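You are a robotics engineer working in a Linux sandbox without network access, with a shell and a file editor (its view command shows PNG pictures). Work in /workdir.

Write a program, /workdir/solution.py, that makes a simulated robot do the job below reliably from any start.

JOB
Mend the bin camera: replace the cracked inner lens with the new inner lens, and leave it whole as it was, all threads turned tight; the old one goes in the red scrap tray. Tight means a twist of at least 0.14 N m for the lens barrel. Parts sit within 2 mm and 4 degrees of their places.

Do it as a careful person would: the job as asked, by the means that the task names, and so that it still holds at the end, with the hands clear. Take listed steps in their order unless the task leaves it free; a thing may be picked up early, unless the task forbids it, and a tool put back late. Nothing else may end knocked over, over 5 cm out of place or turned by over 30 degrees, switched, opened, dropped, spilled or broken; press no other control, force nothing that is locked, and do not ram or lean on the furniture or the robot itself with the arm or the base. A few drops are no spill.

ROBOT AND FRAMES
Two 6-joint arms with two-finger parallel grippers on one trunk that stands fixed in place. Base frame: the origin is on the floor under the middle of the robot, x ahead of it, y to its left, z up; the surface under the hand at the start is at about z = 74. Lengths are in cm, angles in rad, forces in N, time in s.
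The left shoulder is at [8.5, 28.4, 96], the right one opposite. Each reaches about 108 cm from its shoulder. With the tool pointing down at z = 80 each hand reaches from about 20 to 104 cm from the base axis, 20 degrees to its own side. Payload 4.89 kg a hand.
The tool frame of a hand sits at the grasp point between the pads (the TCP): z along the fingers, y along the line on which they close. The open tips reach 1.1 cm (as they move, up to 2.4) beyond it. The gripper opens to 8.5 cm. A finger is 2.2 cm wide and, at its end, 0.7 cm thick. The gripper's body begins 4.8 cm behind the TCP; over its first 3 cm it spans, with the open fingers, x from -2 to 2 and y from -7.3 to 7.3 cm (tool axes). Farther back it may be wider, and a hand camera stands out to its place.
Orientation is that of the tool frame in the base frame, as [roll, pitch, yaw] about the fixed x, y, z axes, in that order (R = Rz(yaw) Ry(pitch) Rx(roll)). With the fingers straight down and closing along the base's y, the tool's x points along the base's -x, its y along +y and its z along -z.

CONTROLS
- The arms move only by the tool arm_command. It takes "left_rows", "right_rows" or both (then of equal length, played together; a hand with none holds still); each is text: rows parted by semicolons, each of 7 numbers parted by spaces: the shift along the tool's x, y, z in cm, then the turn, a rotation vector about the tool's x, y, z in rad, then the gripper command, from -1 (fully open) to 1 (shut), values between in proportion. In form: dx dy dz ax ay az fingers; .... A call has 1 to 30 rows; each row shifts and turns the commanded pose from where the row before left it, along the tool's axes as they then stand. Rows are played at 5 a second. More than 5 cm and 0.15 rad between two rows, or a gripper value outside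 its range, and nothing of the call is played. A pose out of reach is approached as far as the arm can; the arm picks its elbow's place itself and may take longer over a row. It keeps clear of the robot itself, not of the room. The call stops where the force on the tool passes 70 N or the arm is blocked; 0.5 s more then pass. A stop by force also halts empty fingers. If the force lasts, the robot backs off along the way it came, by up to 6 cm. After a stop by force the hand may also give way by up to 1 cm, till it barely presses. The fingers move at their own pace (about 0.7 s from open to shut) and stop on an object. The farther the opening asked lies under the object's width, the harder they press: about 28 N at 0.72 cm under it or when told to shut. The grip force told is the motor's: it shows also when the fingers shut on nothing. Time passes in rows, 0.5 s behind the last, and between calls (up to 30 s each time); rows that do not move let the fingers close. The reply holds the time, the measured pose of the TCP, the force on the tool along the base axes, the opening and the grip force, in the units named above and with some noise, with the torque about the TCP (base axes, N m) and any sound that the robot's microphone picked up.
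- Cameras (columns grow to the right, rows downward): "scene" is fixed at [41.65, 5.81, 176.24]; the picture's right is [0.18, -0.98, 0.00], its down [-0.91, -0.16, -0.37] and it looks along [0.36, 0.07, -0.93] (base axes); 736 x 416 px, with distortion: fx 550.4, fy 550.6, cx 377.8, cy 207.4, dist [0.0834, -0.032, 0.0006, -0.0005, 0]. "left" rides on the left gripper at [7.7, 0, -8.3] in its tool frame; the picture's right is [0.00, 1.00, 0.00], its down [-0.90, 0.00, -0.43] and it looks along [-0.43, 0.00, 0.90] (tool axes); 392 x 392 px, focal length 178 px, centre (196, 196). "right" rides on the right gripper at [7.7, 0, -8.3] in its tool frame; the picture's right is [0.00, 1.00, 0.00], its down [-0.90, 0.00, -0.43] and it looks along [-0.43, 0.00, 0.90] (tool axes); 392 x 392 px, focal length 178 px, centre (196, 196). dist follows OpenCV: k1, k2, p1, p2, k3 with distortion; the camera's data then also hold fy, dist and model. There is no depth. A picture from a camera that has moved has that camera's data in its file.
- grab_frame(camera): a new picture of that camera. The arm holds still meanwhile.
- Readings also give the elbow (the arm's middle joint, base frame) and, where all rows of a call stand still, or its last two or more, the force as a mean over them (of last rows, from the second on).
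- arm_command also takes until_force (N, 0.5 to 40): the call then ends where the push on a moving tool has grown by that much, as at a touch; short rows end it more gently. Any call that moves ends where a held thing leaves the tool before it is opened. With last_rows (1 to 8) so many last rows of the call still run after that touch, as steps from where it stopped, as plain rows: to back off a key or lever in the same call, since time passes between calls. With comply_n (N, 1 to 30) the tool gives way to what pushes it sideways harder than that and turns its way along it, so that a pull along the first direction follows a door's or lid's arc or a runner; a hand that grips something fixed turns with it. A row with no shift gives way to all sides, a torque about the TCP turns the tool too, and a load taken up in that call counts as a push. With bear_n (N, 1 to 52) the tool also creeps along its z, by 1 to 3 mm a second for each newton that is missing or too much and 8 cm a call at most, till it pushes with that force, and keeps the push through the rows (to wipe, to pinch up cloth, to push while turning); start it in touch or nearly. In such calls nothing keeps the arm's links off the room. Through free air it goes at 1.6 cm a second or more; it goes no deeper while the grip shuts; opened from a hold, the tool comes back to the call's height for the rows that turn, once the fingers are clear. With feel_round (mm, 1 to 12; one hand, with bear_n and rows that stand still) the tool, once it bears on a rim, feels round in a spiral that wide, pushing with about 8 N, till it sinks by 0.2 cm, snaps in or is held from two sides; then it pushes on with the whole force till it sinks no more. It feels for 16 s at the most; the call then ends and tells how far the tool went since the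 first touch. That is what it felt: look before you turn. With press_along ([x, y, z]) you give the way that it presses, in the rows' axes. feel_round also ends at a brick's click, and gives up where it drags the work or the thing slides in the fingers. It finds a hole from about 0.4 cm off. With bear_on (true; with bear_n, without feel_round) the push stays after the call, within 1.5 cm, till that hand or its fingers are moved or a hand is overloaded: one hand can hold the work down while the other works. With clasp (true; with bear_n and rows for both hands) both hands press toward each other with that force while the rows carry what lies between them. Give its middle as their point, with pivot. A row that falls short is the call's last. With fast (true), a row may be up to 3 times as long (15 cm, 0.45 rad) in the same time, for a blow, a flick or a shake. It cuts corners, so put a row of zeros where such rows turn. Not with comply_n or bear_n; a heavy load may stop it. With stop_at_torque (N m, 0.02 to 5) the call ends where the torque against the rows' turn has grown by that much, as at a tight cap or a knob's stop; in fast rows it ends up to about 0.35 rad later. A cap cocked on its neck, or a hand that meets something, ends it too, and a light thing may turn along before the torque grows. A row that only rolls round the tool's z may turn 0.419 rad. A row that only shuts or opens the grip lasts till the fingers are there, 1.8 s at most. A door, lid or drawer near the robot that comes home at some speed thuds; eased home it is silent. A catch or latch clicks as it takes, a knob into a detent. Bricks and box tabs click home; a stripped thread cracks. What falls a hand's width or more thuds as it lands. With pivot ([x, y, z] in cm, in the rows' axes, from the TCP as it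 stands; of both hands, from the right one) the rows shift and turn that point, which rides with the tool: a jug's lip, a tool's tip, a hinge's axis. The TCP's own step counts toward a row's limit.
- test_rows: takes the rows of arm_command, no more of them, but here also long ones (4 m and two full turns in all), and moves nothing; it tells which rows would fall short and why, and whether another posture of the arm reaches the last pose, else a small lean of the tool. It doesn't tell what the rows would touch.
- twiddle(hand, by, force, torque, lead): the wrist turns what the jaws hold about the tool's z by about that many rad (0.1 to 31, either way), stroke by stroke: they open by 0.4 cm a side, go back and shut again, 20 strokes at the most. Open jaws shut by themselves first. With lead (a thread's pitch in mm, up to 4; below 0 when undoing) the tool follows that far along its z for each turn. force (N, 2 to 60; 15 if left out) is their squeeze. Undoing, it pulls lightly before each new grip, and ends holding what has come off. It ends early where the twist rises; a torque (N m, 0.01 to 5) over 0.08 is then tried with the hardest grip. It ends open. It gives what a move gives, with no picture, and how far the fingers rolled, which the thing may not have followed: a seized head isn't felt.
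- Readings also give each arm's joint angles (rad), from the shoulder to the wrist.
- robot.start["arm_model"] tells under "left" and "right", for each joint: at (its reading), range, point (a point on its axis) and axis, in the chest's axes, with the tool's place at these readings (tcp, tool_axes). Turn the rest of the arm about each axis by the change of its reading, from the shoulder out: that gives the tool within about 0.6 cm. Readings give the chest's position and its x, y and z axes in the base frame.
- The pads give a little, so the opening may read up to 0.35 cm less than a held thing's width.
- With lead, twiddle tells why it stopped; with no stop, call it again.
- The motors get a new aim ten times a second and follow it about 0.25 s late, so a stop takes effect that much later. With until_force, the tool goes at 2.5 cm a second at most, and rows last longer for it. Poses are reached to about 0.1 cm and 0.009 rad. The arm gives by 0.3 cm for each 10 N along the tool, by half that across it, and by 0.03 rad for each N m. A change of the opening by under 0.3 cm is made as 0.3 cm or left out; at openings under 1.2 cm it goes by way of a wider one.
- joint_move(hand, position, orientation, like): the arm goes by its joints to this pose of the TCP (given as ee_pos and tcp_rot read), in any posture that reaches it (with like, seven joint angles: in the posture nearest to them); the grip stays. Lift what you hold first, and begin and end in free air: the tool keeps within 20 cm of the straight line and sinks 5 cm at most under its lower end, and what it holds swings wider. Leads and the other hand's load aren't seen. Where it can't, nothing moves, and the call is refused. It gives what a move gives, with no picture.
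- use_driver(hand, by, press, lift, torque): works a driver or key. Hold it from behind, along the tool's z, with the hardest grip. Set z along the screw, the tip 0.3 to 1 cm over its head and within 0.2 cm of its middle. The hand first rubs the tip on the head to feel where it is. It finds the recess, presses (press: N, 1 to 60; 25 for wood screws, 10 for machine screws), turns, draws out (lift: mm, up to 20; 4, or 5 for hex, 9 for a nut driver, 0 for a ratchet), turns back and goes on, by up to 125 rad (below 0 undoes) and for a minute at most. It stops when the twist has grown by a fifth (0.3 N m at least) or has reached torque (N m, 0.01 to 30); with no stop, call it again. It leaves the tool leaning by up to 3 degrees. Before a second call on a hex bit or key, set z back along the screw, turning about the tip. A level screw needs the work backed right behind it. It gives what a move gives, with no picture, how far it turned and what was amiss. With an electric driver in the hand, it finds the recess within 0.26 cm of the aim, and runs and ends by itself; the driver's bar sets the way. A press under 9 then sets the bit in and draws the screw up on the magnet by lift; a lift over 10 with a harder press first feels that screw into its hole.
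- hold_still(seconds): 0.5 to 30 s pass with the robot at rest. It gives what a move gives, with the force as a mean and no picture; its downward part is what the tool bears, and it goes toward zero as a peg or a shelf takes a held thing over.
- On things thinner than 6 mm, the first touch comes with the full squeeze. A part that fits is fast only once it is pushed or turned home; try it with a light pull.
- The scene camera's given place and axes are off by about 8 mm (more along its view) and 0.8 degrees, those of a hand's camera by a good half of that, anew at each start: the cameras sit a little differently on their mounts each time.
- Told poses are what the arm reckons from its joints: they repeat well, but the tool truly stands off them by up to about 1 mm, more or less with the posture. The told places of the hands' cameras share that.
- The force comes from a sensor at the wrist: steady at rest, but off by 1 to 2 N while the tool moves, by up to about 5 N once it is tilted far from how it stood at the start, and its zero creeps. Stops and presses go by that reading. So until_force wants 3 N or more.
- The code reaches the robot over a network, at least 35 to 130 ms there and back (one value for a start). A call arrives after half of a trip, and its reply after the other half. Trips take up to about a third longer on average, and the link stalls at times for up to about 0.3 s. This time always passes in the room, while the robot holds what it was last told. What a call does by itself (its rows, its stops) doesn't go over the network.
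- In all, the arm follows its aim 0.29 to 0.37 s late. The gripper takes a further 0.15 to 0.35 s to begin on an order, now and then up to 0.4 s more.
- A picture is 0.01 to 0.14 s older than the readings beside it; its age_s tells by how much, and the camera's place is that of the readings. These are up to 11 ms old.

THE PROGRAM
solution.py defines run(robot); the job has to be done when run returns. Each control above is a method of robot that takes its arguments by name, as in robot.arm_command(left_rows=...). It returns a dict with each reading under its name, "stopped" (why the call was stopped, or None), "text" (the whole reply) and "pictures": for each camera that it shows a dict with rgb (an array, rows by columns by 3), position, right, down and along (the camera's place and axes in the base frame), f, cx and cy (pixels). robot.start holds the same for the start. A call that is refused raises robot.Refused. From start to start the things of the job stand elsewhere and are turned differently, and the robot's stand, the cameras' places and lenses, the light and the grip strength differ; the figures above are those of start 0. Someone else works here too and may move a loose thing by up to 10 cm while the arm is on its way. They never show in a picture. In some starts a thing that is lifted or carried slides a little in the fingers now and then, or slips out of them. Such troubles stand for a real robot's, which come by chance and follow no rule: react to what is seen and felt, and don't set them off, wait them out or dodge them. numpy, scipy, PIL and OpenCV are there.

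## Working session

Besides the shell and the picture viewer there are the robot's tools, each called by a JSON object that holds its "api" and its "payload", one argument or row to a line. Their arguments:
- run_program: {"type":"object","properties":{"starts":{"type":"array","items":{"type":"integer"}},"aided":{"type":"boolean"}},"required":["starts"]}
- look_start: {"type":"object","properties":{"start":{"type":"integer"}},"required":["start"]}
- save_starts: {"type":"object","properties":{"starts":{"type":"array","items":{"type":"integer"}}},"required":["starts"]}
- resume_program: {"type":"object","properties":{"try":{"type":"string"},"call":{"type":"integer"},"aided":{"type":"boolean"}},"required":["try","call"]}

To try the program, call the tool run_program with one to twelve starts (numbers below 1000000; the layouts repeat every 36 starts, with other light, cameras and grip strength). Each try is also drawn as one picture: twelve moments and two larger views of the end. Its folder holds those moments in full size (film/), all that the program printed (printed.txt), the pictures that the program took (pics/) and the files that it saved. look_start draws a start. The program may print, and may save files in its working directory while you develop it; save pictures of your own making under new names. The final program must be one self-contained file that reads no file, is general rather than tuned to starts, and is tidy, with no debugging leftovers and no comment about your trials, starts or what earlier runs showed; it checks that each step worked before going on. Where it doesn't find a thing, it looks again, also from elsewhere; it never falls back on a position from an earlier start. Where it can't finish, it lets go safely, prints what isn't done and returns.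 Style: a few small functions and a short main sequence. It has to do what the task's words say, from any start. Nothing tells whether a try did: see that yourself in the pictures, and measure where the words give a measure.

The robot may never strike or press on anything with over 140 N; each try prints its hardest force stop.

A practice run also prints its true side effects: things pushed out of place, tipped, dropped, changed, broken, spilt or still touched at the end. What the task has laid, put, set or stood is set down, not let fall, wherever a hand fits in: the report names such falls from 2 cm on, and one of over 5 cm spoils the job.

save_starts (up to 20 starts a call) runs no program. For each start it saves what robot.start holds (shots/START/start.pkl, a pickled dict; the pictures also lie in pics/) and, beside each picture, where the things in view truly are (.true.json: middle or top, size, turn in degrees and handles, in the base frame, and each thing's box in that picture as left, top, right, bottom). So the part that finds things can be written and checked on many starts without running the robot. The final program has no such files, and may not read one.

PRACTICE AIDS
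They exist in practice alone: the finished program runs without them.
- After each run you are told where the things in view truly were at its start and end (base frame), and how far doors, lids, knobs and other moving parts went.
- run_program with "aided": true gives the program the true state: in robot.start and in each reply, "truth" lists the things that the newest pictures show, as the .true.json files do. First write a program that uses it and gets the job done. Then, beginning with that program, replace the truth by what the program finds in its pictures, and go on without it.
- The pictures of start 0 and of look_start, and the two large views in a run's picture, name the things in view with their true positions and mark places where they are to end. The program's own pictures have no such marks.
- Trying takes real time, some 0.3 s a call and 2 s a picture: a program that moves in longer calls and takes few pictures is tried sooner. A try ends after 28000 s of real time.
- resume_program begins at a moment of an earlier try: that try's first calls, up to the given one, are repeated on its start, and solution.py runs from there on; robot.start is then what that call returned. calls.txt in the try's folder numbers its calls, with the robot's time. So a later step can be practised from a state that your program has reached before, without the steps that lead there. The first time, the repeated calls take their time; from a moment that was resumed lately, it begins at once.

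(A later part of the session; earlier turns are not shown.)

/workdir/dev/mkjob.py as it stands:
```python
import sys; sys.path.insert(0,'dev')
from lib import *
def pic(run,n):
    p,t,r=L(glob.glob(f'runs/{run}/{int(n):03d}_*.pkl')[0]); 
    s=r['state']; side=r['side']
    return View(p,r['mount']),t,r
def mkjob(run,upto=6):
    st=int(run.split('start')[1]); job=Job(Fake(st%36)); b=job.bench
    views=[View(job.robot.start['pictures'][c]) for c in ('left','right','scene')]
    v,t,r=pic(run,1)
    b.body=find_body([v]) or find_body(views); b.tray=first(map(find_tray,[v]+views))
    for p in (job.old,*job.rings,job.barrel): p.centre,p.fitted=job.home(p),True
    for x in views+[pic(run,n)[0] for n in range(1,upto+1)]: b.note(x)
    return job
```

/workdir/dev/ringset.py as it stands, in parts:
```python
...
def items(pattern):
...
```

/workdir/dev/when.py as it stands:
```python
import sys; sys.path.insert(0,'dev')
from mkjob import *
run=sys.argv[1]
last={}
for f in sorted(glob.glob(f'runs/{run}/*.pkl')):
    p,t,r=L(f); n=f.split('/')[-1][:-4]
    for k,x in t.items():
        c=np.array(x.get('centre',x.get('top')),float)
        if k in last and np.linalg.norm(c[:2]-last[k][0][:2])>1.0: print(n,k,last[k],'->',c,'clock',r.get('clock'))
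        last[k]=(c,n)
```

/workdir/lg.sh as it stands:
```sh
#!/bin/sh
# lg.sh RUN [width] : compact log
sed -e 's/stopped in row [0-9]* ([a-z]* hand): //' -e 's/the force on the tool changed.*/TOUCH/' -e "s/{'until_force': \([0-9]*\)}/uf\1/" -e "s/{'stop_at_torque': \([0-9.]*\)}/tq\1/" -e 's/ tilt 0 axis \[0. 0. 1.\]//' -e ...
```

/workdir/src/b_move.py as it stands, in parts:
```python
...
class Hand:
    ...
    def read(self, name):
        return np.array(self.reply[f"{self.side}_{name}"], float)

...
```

```bash
cd /workdir && ./lg.sh 039_start1145 170 | sed -n '/approach l iris/,$p' | head -50; echo; ./lg.sh 039_start1147 170 | sed -n '/= #103/,$p' | head -40; python3 dev/when.py 039_start1147 | grep barrel
```

```text
 111 218.1 approach l iris ring left
 112 219.2 grasp [77.52 15.01 83.55] yaw-b 0.00 tilt 0.00
 115 224.4 see#21 iris ring away 0.04 miss 0.12 err [0.05 -0.01 0. ] true [77.5 15. 81.5]
 117 228.2 > l uf5 [77.51, 15.0, 83.51] F [0.2, -0.1, 0.1] Mz 0.01 w 6.37 
 118 228.2 see#22 iris ring away 0.04 miss 0.15 err [0.09 -0.02 0. ] true [77.5 15. 81.5]
 119 229.4 close_on l iris ring
 121 231.3 see#23 iris ring away 0.12 miss 0.14 err [0.09 -0.09 -0.1 ] true [77.4 15. 81.6]
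 121 231.3 put_down l iris ring [71. -3.]
 122 233.0 > l  [77.58, 14.95, 85.84] F [-0.1, 0.4, 0.2] Mz 0.0 w 2.47 the held thing left the tool;  
 122 233.0 !! Mishap the held thing left the tool; the commanded pose is now the measured one
 122 233.0 free_hand l
 126 238.4 take_stock l
 126 238.4 in_place l iris ring
 128 241.7 see#24 iris ring away 0.19 miss 0.41 err [0.09 -0.02 -0.3 ] true [77.6 15.1 81.8] tilt 14 axis [0. 0. 1.]
 130 247.6 see#25 iris ring away 0.19 miss 0.40 err [0. -0.27 -0.3 ] true [77.6 15.1 81.8] tilt 14 axis [0. 0. 1.]
 130 247.6 take_off_rings l
 130 247.6 set_aside l iris ring
 130 247.6 approach l iris ring left
 131 248.9 grasp [77.52 15.01 83.55] yaw-b 0.00 tilt 0.00
 134 253.5 see#26 iris ring away 0.20 miss 0.44 err [0.11 -0.05 -0.3 ] true [77.6 15.1 81.8] tilt 14 axis [0. 0. 1.]
 136 257.3 > l uf5 [77.71, 15.06, 83.54] F [0.7, 0.9, 0.6] Mz 0.04 w 6.53 
 137 257.3 see#27 iris ring away 0.07 miss 0.84 err [0.15 -0.1 -0.3 ] true [77.6 15.1 81.8] tilt 14 axis [0. 0. 1.]
 138 258.5 close_on l iris ring
 140 260.2 see#28 iris ring away 0.13 miss 0.59 err [0.24 -0.13 -0.3 ] true [77.5 15. 81.8] tilt 15 axis [0. 0. 1.]
 140 260.2 put_down l iris ring [71. -3.]
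 144 268.0 > l uf3 [71.07, -3.0, 78.21] F [0.2, 0.5, 0.5] Mz 0.02 w 3.69 TOUCH
 146 271.0 scrap l
 146 271.0 approach l cracked lens right
 147 272.1 grasp [77.52 15.01 82.25] yaw-b 0.00 tilt 0.00
 150 276.4 see#29 cracked lens away 14.35 miss 0.00 err [-0.13 5.31 5.3 ] true [70.6 -2.8 74.9]
 152 285.1 calibrate r cracked lens
 156 297.2 !! Mishap the cracked lens is not to be seen clearly
 156 297.2 free_hand r
 158 299.9 take_stock r
 158 299.9 study r iris ring
 180 354.7 = #37 miss 0.14 err [0.03 -0.06 0.02] true [70.5 -2.7 76.2] tilt 0 axis [-0.01 -0.01 1. ] 
 180 354.7 in_place l cracked lens
 183 364.3 see#38 cracked lens away inf miss 0.14 err [6.92 17.81 5.3 ] true [70.6 -2.8 74.9] UNKNOWN
 183 364.3 study l cracked lens
 314 690.8 !! Stuck the cracked lens is nowhere to be seen
 314 690.8 withdraw l
 314 690.8 free_hand l
 319 703.0 END real 429 {'inner lens': ([76.5, 31.9, 74.9], 0), 'iris ring': ([70.5, -2.7, 76.2], 0), 'outer lens': ([65.0, 5.0, 74.9], 0), 'light filter': ([66.0, 25.0, 

 413 834.2 = #103 miss 0.29 err [-0.02 0.04 -0.03] true [75. 15.6 76.3] tilt 90 axis [-0.98 -0.21 -0.01] 
 414 837.3 grasp [73.22 15.27 77.36] yaw-b 0.59 tilt 0.00
 417 847.2 > l uf5 [73.24, 15.24, 77.38] F [0.2, 0.5, 0.0] Mz 0.03 w 7.45 
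 418 848.4 close_on l lens barrel
 419 850.3 put_down l lens barrel [68. 10.] 1.31
 421 857.0 > l  [67.89, 9.43, 83.39] F [0.4, 1.2, 0.2] Mz -0.01 w 3.04 the held thing left the tool; 
 421 857.0 !! Mishap the held thing left the tool; the commanded pose is now the measured one
 421 857.0 free_hand l
 425 862.6 take_stock l
 425 862.6 study l lens barrel
 445 907.5 = #110 miss 0.47 err [0. -0.04 -0.05] true [70.4 5.7 77.4] 
 445 907.5 in_place l light filter
 449 917.9 see#111 light filter away 0.05 miss 0.06 err [0.02 -0.04 0. ] true [87.5 10. 84.1]
 451 923.9 see#112 light filter away 0.09 miss 0.07 err [0.04 -0.08 0. ] true [87.5 10. 84.1]
 451 923.9 build l
 451 923.9 take_off_barrel l
 451 923.9 screw_on l
 451 923.9 approach l lens barrel left
 452 925.1 grasp [70.4 5.66 79.4 ] yaw-b 0.00 tilt 0.00
 455 931.2 see#113 lens barrel away 0.01 miss 0.10 err [-0. -0.06 -0.05] true [70.4 5.7 77.4]
 457 935.7 > l uf5 [70.49, 5.68, 79.43] F [0.2, 0.2, -0.2] Mz 0.02 w 7.45 
 458 935.7 see#114 lens barrel away 0.01 miss 0.15 err [0.01 -0.05 -0.05] true [70.4 5.7 77.4]
 459 937.0 close_on l lens barrel
 461 939.5 see#115 lens barrel away 0.01 miss 0.24 err [0.02 0.04 -0.05] true [70.4 5.6 77.4]
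 461 939.5 lower_on l lens barrel [87.52 10.01 82.5 ] 2.03
 463 945.0 > l  [80.68, 8.31, 91.82] F [0.5, 1.1, -0.6] Mz -0.01 w 0.55 the held thing left the tool; 
 463 945.0 !! Mishap the held thing left the tool; the commanded pose is now the measured one
 463 945.0 free_hand l
 465 948.1 > l  [80.69, 8.31, 91.84] F [0.1, 0.5, -0.8] Mz -0.01 w 6.59 ['heard: thud']
 467 950.6 take_stock l
 467 950.6 study l lens barrel
 587 1258.6 !! Stuck the lens barrel is nowhere to be seen
 587 1258.6 withdraw l
 587 1258.6 free_hand l
 592 1270.9 END real 806 {'inner lens': ([87.5, 10.0, 80.2], 0), 'iris ring': ([87.5, 10.0, 81.5], 0), 'outer lens': ([87.5, 10.0, 82.8], 0), 'light filter': ([87.5, 10.0
008_study-lens lens barrel (array([87.5, 10. , 90.3]), '007_unscrew') -> [75.  15.6 76.3] clock None
104_study-lens lens barrel (array([75. , 15.6, 76.3]), '103_study-lens') -> [70.4  5.7 77.4] clock None
116_study-lens lens barrel (array([70.4,  5.6, 77.4]), '115_close_on-lens') -> [-84.9  32.3   2.3] clock None
```

```bash
cd /workdir && cat > dev/seatstat.py <<'E'
import glob,re,numpy as np
A={'in_place':[], 'seat':[]}
for f in sorted(glob.glob('runs/0[23]*/log.txt')):
    if int(f[5:8])<25: continue
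    L=open(f).read().split('\n'); ctx=None
    for i,l in enumerate(L):
        m=re.search(r'\d\s+(in_place|lower_on|approach|study|screw_on|put_down|unscrew|free_hand) ',l)
        if m: ctx=m.group(1); hold=False
        if 'hold [' in l: hold=True
        m=re.search(r'see#\d+ ([a-z ]+) away (\S+) miss (\S+).*true \[\s*\S+\s+\S+\s+(\S+?)\s*\] tilt (\d+)',l)
        if m and 'barrel' not in m.group(1):
            k='in_place' if ctx=='in_place' else 'seat' if ctx=='lower_on' and 'hold' not in L[i+1] and hold else None
            if k: A[k].append((float(m.group(2)),float(m.group(3)),float(m.group(4)),int(m.group(5)),f))
for k,a in A.items():
    ok=[x for x in a if x[3]<=2 and min(abs(x[2]-z) for z in (80.2,81.5,82.8,84.1))<0.06]; bad=[x for x in a if x not in ok]
    print(k,len(ok),'away',np.percentile([x[0] for x in ok],[50,90,99,100]),'miss',np.percentile([x[1] for x in ok],[50,90,99,100]))
    print(' bad',[x[:4] for x in bad if x[0]<0.6])
E
python3 dev/seatstat.py
```

```text
in_place 129 away [0.05  0.1   0.156   nan] miss [0.09  0.172 0.28  0.57 ]
 bad [(0.19, 0.41, 81.8, 14), (0.19, 0.4, 81.8, 14)]
seat 580 away [0.05 0.09 0.14 0.16] miss [0.1  0.17 0.24 0.36]
 bad [(0.01, 0.11, 75.3, 0)]
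numpy/lib/_function_base_impl.py:4671: RuntimeWarning: invalid value encountered in subtract
  diff_b_a = subtract(b, a)
```

```bash
cd /workdir && cat src/d_job.py
```

```text
# ---------------------------------------------------------------- the job

class Job:
    """One hand works at a time, while the other waits at its side."""

    def __init__(self, robot):
        self.robot = robot
        self.hands = [Hand(robot, "left"), Hand(robot, "right")]
        self.hand = self.main = self.hands[0]
        self.barrel = Part("lens barrel", "black", BARREL)
        self.old, self.new = Part("cracked lens", "blue"), Part("new lens", "blue")
        self.rings = [Part("iris ring", "yellow"), Part("outer lens", "green"), Part("light filter", "red")]
        self.bench = Bench([self.barrel, self.old, self.new, *self.rings])

    # Getting about

    def nearer(self, place):
        return min(self.hands, key=lambda hand: np.linalg.norm(hand.root - place[:2]))

    def use(self, place, wanted=None):
        """Work on with the wanted hand if it reaches the place, else with the nearer one."""
        wanted = wanted or self.main
        chosen = wanted if wanted.reaches(place) else self.nearer(place)
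        self.park([hand for hand in self.hands if hand is not chosen])
        self.hand = chosen
        return chosen

    def park(self, hands):
        for self.hand in hands:
            place = np.r_[self.hand.root + (39, 6 * np.sign(self.hand.root[1])), TABLE + 31]
            if np.linalg.norm(self.hand.at[:3] - place) > 1:
                self.travel(place, 0.0)

    def travel(self, place, yaw, tilt=0.0, load=None):
        """Go up, across and down to a place, or to as near over it as is clear. A load is kept low."""
        hand, hull = self.hand, self.hand.hull()
        way = line(hand.at, np.r_[place, yaw, tilt], 2.5)
        room, ride, slope = 1.5, 7.5, 0.0
        if load:
            hull = np.vstack([hull, solid(load.shape, *load.hold)])
            room, ride, slope = load.slide, load.slide + 2.0, 3.0
            way[1:-1, 2] = way[:, 2].min()
        needs = np.array([self.bench.headroom(hull, pose, *pose[3:]) + room for pose in way])
        needs[-1] = end = max(needs[-1], place[2])
        guard = dict(until_force=12)  # for every move that may go lower than the riding height
        far = np.linalg.norm(way[-1, :2] - way[0, :2]) > 5
        if far:
            needs = np.maximum(needs, TABLE + ride + hull[:, 2].max())
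        for row, pose in enumerate(way):
            apart = np.maximum(abs(np.arange(len(way)) - row) - 1, 0)
            pose[2] = max(pose[2], min(max(needs - slope * apart), hand.ceiling(pose, *pose[3:])))
        if way[0, 2] > hand.at[2] + 0.1:
            hand.fly(z=way[0, 2], step=1.5)
        hand.fly(pos=way[-1, :3], yaw=yaw, tilt=tilt, via=way[1:-1], step=4.0, **({} if far else guard))
        if end < way[-1, 2] - 0.1:
            hand.fly(z=end, **guard)

    # Finding things

    def look(self, place=None, turn=0.0, sought=None):
        """A picture by the working hand, from where it is or from as near a place as it can turn round."""
        hand, hull = self.hand, self.hand.hull()
        if place is not None:
            place = hand.nearest(place, lambda spot: max(self.bench.headroom(hull, spot, yaw) for yaw in range(6)))
            self.travel(place, hand.bearing(place) + turn)
        view = hand.look()
        self.bench.note(view)
        for part in self.bench.parts:
            if part is not sought and part.gone(view):
                part.known = False
        return view

    def views(self, near=None):
        """Pictures from more and more places, for finding what is missing."""
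        lookouts = [np.array([x, y]) for x in (75.0, 50.0) for y in (0.0, 30.0, -30.0)]
        for place in [near, None, *lookouts][near is None:]:
            if place is None:
                self.park(self.hands)
                yield View(self.robot.grab_frame(camera="scene")["pictures"]["scene"])
                continue
            for turn in (0.0, 2.1, -2.1):
                self.use(place)
                yield self.look(np.r_[place[:2], TABLE + 22], turn)

    def sight(self, view, part, within=15.0):
        """Where the patch that is most likely the part puts it, and its outline; or None."""
        (colour, shape), bench = part.looks, self.bench
        middle = part.centre + shape[:, 1].mean() * part.axis
        small, large = 2 * shape[0, 0], np.hypot(2 * shape[0, 0], np.ptp(shape[:, 1]))
        alike = [solid(1.5 * twin.shape, twin.centre, twin.axis) for twin in bench.parts
                 if twin is not part and twin.colour == part.colour and twin.centre is not None]
        if colour == "black":
            alike += [np.vstack([box_points(*bench.body, np.add(size, 0.3), size[2]) for size in (PLATE, HOUSING)])]
        expected = [solid(1.1 * shape, part.centre, part.axis)] if part.known else []
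        best = within, None
        for place, size, hull in view.patches(colour, middle[2], view.cover(alike) & ~view.cover(expected)):
            away = np.linalg.norm(place - middle)
            if not 0.7 * small < size < (1.3 if part.known else 2.0) * large:
                continue
            if away > 2 and (view.around(view.paper, hull) > 0.6 or bench.unknown(place[None, :2])[0] > 5
                             or part is not self.old and bench.support(place) == TRAY_FLOOR):
                continue
            cost = away + 2 * abs(size - np.clip(size, small, large))
            if away > 2 and not part.known:
                cost += 0.4 * within * view.around(~view.table, hull)
            if cost < best[0]:
                best = cost, (place - middle + part.centre, (view, view.edges(colour, hull)))
        return best[1]

    def locate(self, view, part, within=15.0, tolerance=GOOD_FIT):
        """Whether a view shows the part lying the way it did; if so, its place is noted."""
        seen = self.sight(view, part, within)
        if not seen:
            return False
        miss, centre, _, _ = fit([seen[1]], part.looks[1], seen[0], part.axis)
        if miss < tolerance:
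            part.centre = centre
        return miss < tolerance

    def recheck(self, part):
        """Look at a part again; gives how far it is from its known place."""
        before = part.centre
        if self.locate(self.look(sought=part), part):
            return np.linalg.norm(part.centre - before)
        part.known = False
        return np.inf

    def circle(self, part, heights):
        """The part's outlines from all round, with the tool so high over its middle; none if it hides."""
        sightings = []
        self.hand.grip(8.5)
        for turn, height in zip((0.0, 2.1, -2.1, 0.0), heights):
            if height < heights[0] and not sightings:
                break
            view = self.look(part.centre + height * UP, turn, part)
            seen, tray = self.sight(view, part), find_tray(view)
            if tray and np.linalg.norm(tray[0] - part.centre[:2]) < 15:
                self.bench.tray = tray
            if seen:
                part.centre = seen[0]
                sightings.append(seen[1])
        return sightings if len(sightings) >= len(heights) - 1 else []

    def calibrate(self, part):
        """Find how the hand's camera sits on its mount, and just where an upright part stands."""
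        sightings = self.circle(part, np.array([8.0, 3.0, 3.0, 0.0]) + GRASP)
        if sightings:
            miss, centre, _, mount = fit(sightings, part.looks[1], part.centre, UP, mount=1.0)
            if miss < 0.7 * GOOD_FIT:
                part.centre, self.hand.mount = centre, self.hand.mount + mount
                return
        part.known = False
        raise Mishap(f"the {part.name} is not to be seen clearly")

    def examine(self, part):
        """Look at a part from all round, from high up and then from near, to tell how it lies."""
        hand = self.use(part.centre)
        for height in np.array([14.0, 4.0]) + 2 * part.half:
            sightings = self.circle(part, [height] * 3)
            if not sightings:
                return
            miss, part.centre, part.axis, mount = self.bench.lie(part, sightings, not hand.calibrated)
        if miss < GOOD_FIT * (1.6 if part is self.barrel else 1):
            part.known, hand.mount = True, hand.mount + mount

    def study(self, part):
        """Search for a part, beginning where it was last, till it is known how it lies."""
        part.known = part.fitted = False
        last = np.r_[part.centre[:2], TABLE + part.radius]
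        for view in self.views(last):
            part.centre = last
            seen = self.sight(view, part, 200.0)
            if seen:
                part.centre = seen[0]
                self.examine(part)
            if part.known:
                return
        raise Stuck(f"the {part.name} is nowhere to be seen")

    def survey(self):
        """Find the camera, the tray and the new lens."""
        bench = self.bench
        views = [View(self.robot.start["pictures"][camera]) for camera in ("left", "right", "scene")]
        for view in views:
            bench.note(view)
        bench.body = find_body(views) or first(find_body([view]) for view in self.views())
        if not bench.body:
            raise Stuck("the bin camera is nowhere to be seen")
        self.main = self.nearer(bench.body[0])
        self.use(bench.body[0])
        views.insert(0, self.look(np.r_[bench.body[0] - (8, 0), TABLE + 26]))
        bench.body = find_body(views[:1]) or bench.body
        for part in (self.old, *self.rings, self.barrel):
            part.centre, part.known, part.fitted = self.home(part), True, True
        bench.tray = first(map(find_tray, views))
        self.calibrate(self.barrel)
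        self.set_axis(self.barrel.centre[:2])
        self.find_new_lens(views)

    def find_new_lens(self, views):
        """Find the new lens roughly in these views, and then closely, so that it is never taken for the old."""
        lens = self.new
        lens.centre, lens.axis, lens.known = np.r_[self.bench.body[0], TABLE + lens.half], UP, True
        closer = (self.look(lens.centre + 16 * UP, turn, lens) for turn in (0.0, 2.1, -2.1))
        if not (any(self.locate(view, lens, 60.0, 0.2 * GOOD_FIT) for view in views)
                and any(self.locate(view, lens, 5.0, 0.3 * GOOD_FIT) for view in closer)):
            self.study(lens)

    def set_axis(self, place):
        """Take this place for the axis of the camera's socket and of all that is fitted on it."""
        self.bench.body = place, self.bench.body[1]
        for part in self.bench.parts:
            if part.fitted:
                part.centre = self.home(part)

    def home(self, part):
        """Where a part's centre belongs."""
        level = self.rings.index(part) + 1 if part in self.rings else 0
        return np.r_[self.bench.body[0], BARREL_HOME if part is self.barrel else LENS_HOME + level * RING_PITCH]

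    # Handling

    def roomiest(self, poses, part=None):
        """Of some (place, yaw, tilt, dislike), the pose in reach that leaves the hand most room."""
        hand, hull, rated = self.hand, self.hand.hull(), []
        for place, yaw, tilt, dislike in poses:
            lift = hand.ceiling(place, yaw, tilt) - place[2]
            if lift > 4 and abs(yaw - hand.bearing(place)) < 2.9:
                cost = self.bench.squeeze(hull, place, yaw, tilt, part) + dislike + 3 * max(7 - lift, 0)
                rated.append((cost, (place, yaw, tilt)))
        if not rated:
            raise Stuck("a part lies out of reach")
        return min(rated, key=lambda entry: entry[0])[1]

    def grasp(self, part, blocked):
        """The place, yaw and tilt at which to take a part: away from blocked yaws, and so that it can be stood up."""
        bearing, lying = self.hand.bearing(part.centre), abs(part.axis[2]) < 0.7
        if lying:  # across it, or else by its ends
            toward = np.arctan2(-part.axis[1], -part.axis[0]) - bearing
            ways = [(wrap(toward + n * np.pi / 2), 0.0, dislike) for n, dislike in enumerate((0, 3, 1, 3))]
        else:
            ways = [(turn, 0.0, 0.03 * abs(turn) + 2 * (part.axis[2] < 0)) for turn in np.linspace(-2.8, 2.8, 29)]
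            ways += [(turn, LOW_TILT, 0.0) for turn in SIDEWAYS if part.axis[2] < 0]
        if self.hand.ceiling(part.centre) < TABLE + 16:  # far off, the hand has to lean outward
            ways += [(turn, np.sign(abs(turn) - 1) * tilt, 4 + tilt)
                     for turn in (-2.8, -2.4, -0.5, 0.0, 0.5, 2.4, 2.8) for tilt in (0.15, 0.3, 0.45, 0.6)]
        poses = []
        for turn, tilt, dislike in ways:
            axes, point, depth = attitude(bearing + turn, tilt), part.centre, 1.1 if tilt else 1.7 if lying else GRASP
            if lying and part is self.barrel and abs(axes[:, 1] @ part.axis) < 0.3:
                point, depth = point + 1.8 * part.axis, 1.1
            place = point - depth * axes[:, 2]
            place[2] = max(place[2], part.centre[2] - part.drop(part.axis) + 2.8)
            dislike += sum(8 * np.cos(bearing + turn - yaw) ** 4 for yaw in blocked)
            poses.append((place, bearing + turn, tilt, dislike))
        return self.roomiest(poses, part)

    def approach(self, part, wanted):
        """Bring a hand's open fingers round a part, following it if it is moved, and closer if they touch."""
        blocked = []
        for play in (2.8, 2.4, 1.8, 1.2):
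            if not part.upright:
                self.study(part)
            if part is not self.barrel and np.linalg.norm((part.centre - self.barrel.centre)[:2]) < 6:
                self.set_aside(self.barrel)
                self.study(part)
            hand = self.use(part.centre, wanted)
            if part.upright and not hand.calibrated:
                self.calibrate(part)
            hand.grip(2 * part.radius + play)
            place, yaw, tilt = self.grasp(part, blocked)
            if part is self.barrel and abs(attitude(yaw)[:, 1] @ part.axis) > 0.3:
                hand.grip(8.5)
            offset = place - part.centre
            self.travel(hand.nearest(place + 4 * UP), yaw)
            if part.upright and self.recheck(part) > 1.0:
                continue
            self.travel(part.centre + offset + 3 * UP, yaw, tilt)
            if hand.move(pos=part.centre + offset, step=0.5, until_force=5):
                part.known = False
                blocked.append(yaw)
            elif tilt or not part.upright or not 0.8 < self.recheck(part) < np.inf:
                return hand.fly(pos=part.centre + offset)
            hand.rise(5)
        raise Mishap(f"the {part.name} could not be got between the fingers")

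    def close_on(self, part):
        """Shut the fingers and note how the part sits in them."""
        hand, square = self.hand, part.upright and not self.hand.at[4]
        opening, width = hand.opening, hand.grip(0.0)
        extra = width - 2 * part.radius
        if width < 1.2 or 0.15 < extra < 1.5 or square and (abs(extra) > 0.4 or self.recheck(part) > 1.0):
            part.known = False
            hand.grip(opening)
            raise Mishap(f"the fingers did not close on the {part.name} alone")
        part.hold, part.fitted = (hand.rot.T @ (part.centre - hand.pos), hand.rot.T @ part.axis), False

    def check_hold(self, part):
        """See how the held part sits: one that has slid down seems to have come nearer the camera."""
        hand, hold = self.hand, part.hold[0]
        self.check_grip(part)
        part.centre = hand.pos + hand.rot @ hold
        if self.recheck(part) > 0.8:
            raise Mishap(f"the {part.name} has slid too far in the fingers")
        seen = hand.rot.T @ (part.centre - hand.pos)
        hold[2] += (seen[0] - hold[0]) * (hold[2] - part.half - hand.eye[2]) / (hand.eye[0] - seen[0])

    def check_grip(self, part):
        if self.hand.read("grip_width") < 1.2:
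            raise Mishap(f"the {part.name} slipped out")

    def let_go(self, part):
        hand = self.hand
        part.centre, part.axis, part.hold = hand.pos + hand.rot @ part.hold[0], hand.rot @ part.hold[1], None
        hand.grip(min(max(2 * part.radius, hand.read("grip_width")) + 2.0, 8.5))

    def put_down(self, part, place, tilt=0.0):
        """Set the held part down there by touch, with the hand at that tilt."""
        hand, support = self.hand, self.bench.support(place)
        poses = []
        for turn in SIDEWAYS if tilt or not part.upright else (0.0, *SIDEWAYS):
            offset, axis = (attitude(hand.bearing(place) + turn, tilt) @ vector for vector in part.hold)
            goal = np.r_[place, support + part.drop(axis)] - offset
            poses.append((goal, hand.bearing(place) + turn, tilt, 0.01 * len(poses)))
        goal, yaw, _ = self.roomiest(poses)
        self.travel(goal + part.slide * UP, yaw, 0.0, part)
        if tilt:
            self.travel(goal + part.slide * UP, yaw, tilt, part)
        touched = hand.move(z=goal[2] - 0.6, step=0.2, until_force=3)
        self.check_grip(part)
        part.known = bool(part.upright and not tilt and touched and abs(hand.pos[2] - goal[2]) < 1.0)
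        self.let_go(part)
        if part.known:
            part.centre[2], part.axis = support + part.half, UP
            self.recheck(part)
        hand.rise(2 * part.half + 2)
        if tilt:
            hand.fly(tilt=0.0)

    def fetch(self, part, wanted):
        """Get a part upright into the wanted hand, standing it up and handing it over by way of the table."""
        for _ in range(8):
            self.approach(part, wanted)
            stray = first(other for other in self.bench.parts if other is not part and not other.known)
            if stray:  # nothing is carried about while it is not known what stands in the way
                self.study(stray)
                continue
            self.close_on(part)
            tilt, (x, y, z) = self.hand.at[4], part.hold[1]
            if self.hand is wanted and part.upright and not tilt:
                return
            if not part.upright and abs(y) < 0.35 and -0.7 < np.arctan2(x, -z) < 2.7:
                tilt = np.clip(np.arctan2(x, -z), LOW_TILT, HIGH_TILT + 0.35 * (part is self.barrel and not tilt))
            room = 7 if part.upright and not tilt else 15
            self.put_down(part, self.bench.spot([self.hand, wanted], part, room), tilt)
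        raise Stuck(f"the {part.name} cannot be stood upright")

    def set_aside(self, part):
        if part.hold is None:
            self.fetch(part, self.main)
        self.put_down(part, self.bench.spot([self.main], part, 7))

    def lower_on(self, part, goal, yaw):
        """Lower the held part over the camera till it bears at the goal, feeling round if it does not."""
        hand, axes = self.hand, attitude(yaw)
        clear, step = (6.7, 0.25) if part is self.barrel else (0.9, 0.1)
        self.travel(goal - axes @ part.hold[0] + clear * UP, yaw, 0.0, part)
        for dx, dy in ((0, 0), (1, 0), (-1, 0), (0, 1), (0, -1), (2, 0), (-2, 0)):
            self.check_hold(part)
            aim = goal + axes @ ((0.1 * dx, 0.1 * dy, 0) - part.hold[0])
            hand.fly(pos=(*aim[:2], hand.at[2]))
            hand.fly(z=aim[2] + clear, step=0.5)
            if hand.move(z=aim[2] - 0.5, step=step, until_force=4) and hand.pos[2] < aim[2] + 0.15:
                return self.check_grip(part)
            hand.fly(z=aim[2] + clear + 0.4, step=0.5)
        raise Mishap(f"the {part.name} does not go into its place")

    # The steps

    def unscrew(self):
        barrel, home = self.barrel, self.home(self.barrel)
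        hand = self.use(home)
        start, end = hand.bearing(home) + np.array([-STROKE, STROKE]) / 2
        hand.grip(7.4)
        self.travel(home + (GRASP + 4) * UP, start)
        if hand.move(pos=home + GRASP * UP, step=0.5, until_force=5):
            raise Mishap("something is in the way round the barrel")
        for stroke in range(10):
            if abs(hand.grip(0.0) - 2 * barrel.radius) > 0.4:
                raise Mishap("the fingers missed the barrel")
            hand.move(yaw=end, turn=0.4 if stroke else 0.12, stop_at_torque=0.25 if stroke else 0.5)
            z = hand.at[2]
            if stroke >= 4 and not hand.move(z=z + 0.5, step=0.1, until_force=5):
                barrel.hold, barrel.fitted = (GRASP * UP, -UP), False
                hand.rise(7.5, step=1.0)
                return self.check_hold(barrel)
            hand.move(z=z)
            hand.grip(5.6)
            hand.fly(yaw=start, turn=0.4)
            hand.fly(pos=(*home[:2], min(z + THREAD_PITCH * STROKE / (2 * np.pi), home[2] + GRASP + 0.45)))
        raise Mishap("the barrel does not come off")

    def take_off_barrel(self):
        if self.barrel.fitted:
            self.unscrew()
        if self.bench.on_camera(self.barrel, 9):
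            self.set_aside(self.barrel)

    def take_off_rings(self):
        if self.rings[-1].fitted:
            self.use(self.bench.body[0])
            self.calibrate(self.rings[-1])
            self.set_axis((self.rings[-1].centre[:2] + self.bench.body[0]) / 2)
        for ring in reversed(self.rings):
            if self.bench.on_camera(ring, 9):
                self.set_aside(ring)

    def in_tray(self, lens):
        """Whether a new look shows the tray, and the lens well inside it."""
        bench = self.bench
        view = self.look(np.r_[bench.tray[0], TABLE + 14])
        bench.tray, seen = find_tray(view), self.sight(view, lens)
        lens.known = bool(bench.tray and seen and box_gap(seen[0][:2], *bench.tray, TRAY) < -1)
        return lens.known

    def lay_in_tray(self, lens):
        """Carry the held lens to the tray, following the tray if it is moved, and set it down there."""
        bench = self.bench
        for _ in range(4):
            before = bench.tray[0]
            self.travel(self.hand.nearest(np.r_[before, TABLE + 14]), self.hand.bearing(before), 0.0, lens)
            bench.tray = find_tray(self.look())
            if not bench.tray or not self.hand.reaches(bench.tray[0]):
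                raise Mishap("the scrap tray has been moved")
            if np.linalg.norm(bench.tray[0] - before) < 2:
                break
        self.put_down(lens, bench.tray[0])
        if not self.in_tray(lens):
            raise Mishap("the cracked lens is not in the tray")

    def scrap(self):
        """Lay the cracked lens in the tray. Where it has slipped in and the fingers do not fit, it stays."""
        bench, lens = self.bench, self.old
        bench.tray = bench.tray or first(map(find_tray, self.views()))
        if not bench.tray:
            raise Stuck("the scrap tray is nowhere to be seen")
        try:
            self.fetch(lens, self.main if self.main.reaches(bench.tray[0]) else self.nearer(bench.tray[0]))
        except Mishap:
            if lens.hold is None and bench.support(lens.centre) == TRAY_FLOOR and self.in_tray(lens):
                return
            raise
        if not cracked(self.look(), lens.centre):
            self.old, self.new = self.new, self.old
            self.old.name, self.new.name = self.new.name, self.old.name
            raise Mishap("the lens that was taken up is not the cracked one")
        self.lay_in_tray(lens)

    def seat(self, ring):
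        self.fetch(ring, self.main)
        home = self.home(ring)
        self.lower_on(ring, home, self.main.bearing(home))
        self.let_go(ring)
        ring.centre, ring.axis = home, UP
        ring.known = ring.fitted = self.recheck(ring) < 0.2
        if not ring.fitted:
            raise Mishap(f"the {ring.name} is not in its seat")

    def screw_on(self):
        barrel, home, hand = self.barrel, self.home(self.barrel), self.main
        start, end = hand.bearing(home) + np.array([STROKE, -STROKE]) / 2
        self.fetch(barrel, hand)
        self.lower_on(barrel, home + 0.5 * UP, start)
        self.let_go(barrel)
        barrel.centre, barrel.axis, barrel.fitted = home + 0.4 * UP, UP, True
        for _ in range(9):
            idle = hand.read("moment")[2]
            hand.grip(0.0)
            hand.move(z=hand.at[2] - 0.08)
            if hand.move(yaw=end, turn=0.2, stop_at_torque=0.1):
                break
            hand.grip(5.6)
            hand.fly(yaw=start, turn=0.4)
            hand.fly(pos=(*home[:2], hand.at[2]))
        for _ in range(12):
            if hand.read("moment")[2] - idle > TIGHT:
                break
            hand.move(yaw=hand.at[3] - 0.05, rest=2)
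        twist = hand.read("moment")[2] - idle
        hand.grip(7.0)
        barrel.centre = home
        if twist < TIGHT or self.recheck(barrel) > 0.3:
            raise Mishap("the barrel is not home and tight")

    def build(self):
        """Fit what is missing of the stack, from the bottom up, and then the barrel."""
        self.take_off_barrel()
        for ring in (self.new, *self.rings):
            if not ring.fitted:
                self.seat(ring)
        self.screw_on()

    # When things go wrong

    def free_hand(self):
        """Set down what is still held, away from where the trouble was; note as lost what is not."""
        hand = self.hand
        for part in self.bench.parts:
            if part.hold is not None:
                part.known = False
                if hand.grip(0.0) > 1.2:
                    self.put_down(part, self.bench.spot([hand], part, 7, shun=hand.at), hand.at[4])
                else:
                    self.let_go(part)
        hand.grip(max(hand.opening, 6.5))
        hand.rise(5)

    def in_place(self, part):
        """Whether a part is in its place on the camera, as seen from two sides."""
        home = self.home(part)
        hand = self.use(home)
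        for turn in (1.4, -1.4):
            part.centre, part.axis, part.known = home, UP, True
            part.fitted = True
            self.travel(hand.nearest(home + (2 * part.half + 3) * UP), hand.bearing(home) + turn)
            if self.recheck(part) > (0.8 if part is self.barrel else 0.2):
                part.known = part.fitted = False
                return False
        part.centre = home
        return True

    def take_stock(self):
        """From the top of the stack down, see what is still in place and where the rest has got to."""
        for part in (self.barrel, *self.rings[::-1], self.old, self.new):
            if (part.fitted or not part.known and self.bench.on_camera(part, 2)) and self.in_place(part):
                return
            if not part.known:
                self.study(part)
            if self.bench.on_camera(part, 3):
                return

    def persist(self, step):
        """Do a step; after a mishap, set things straight and try it again."""
        trouble = None
        for _ in range(10):
            try:
                if trouble:
                    self.free_hand()
                if trouble and self.main.calibrated:
                    self.take_stock()
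                return step()
            except Mishap as mishap:
                trouble = mishap
        raise Stuck(str(trouble))

    def withdraw(self):
        for _ in range(3):
            try:
                self.free_hand()
                return self.park(self.hands)
            except (Mishap, Stuck, self.robot.Refused) as reason:
                print(f"The hands are not clear yet: {reason}.")


def first(found):
    return next(filter(None, found), None)


def run(robot):
    job = Job(robot)
    steps = [("finding the parts", job.survey),
             ("taking off the barrel", job.take_off_barrel),
             ("taking off the rings", job.take_off_rings),
             ("scrapping the cracked lens", job.scrap),
             ("fitting the new lens, the rings and the barrel", job.build)]
    try:
        while steps:
            job.persist(steps[0][1])
            steps.pop(0)
        print("The new lens is fitted, the barrel is tight and the cracked lens is in the tray.")
    except (Stuck, robot.Refused) as reason:
        print(f"Stopped: {reason}. Not done: {'; '.join(name for name, _ in steps)}.")
    job.withdraw()
```

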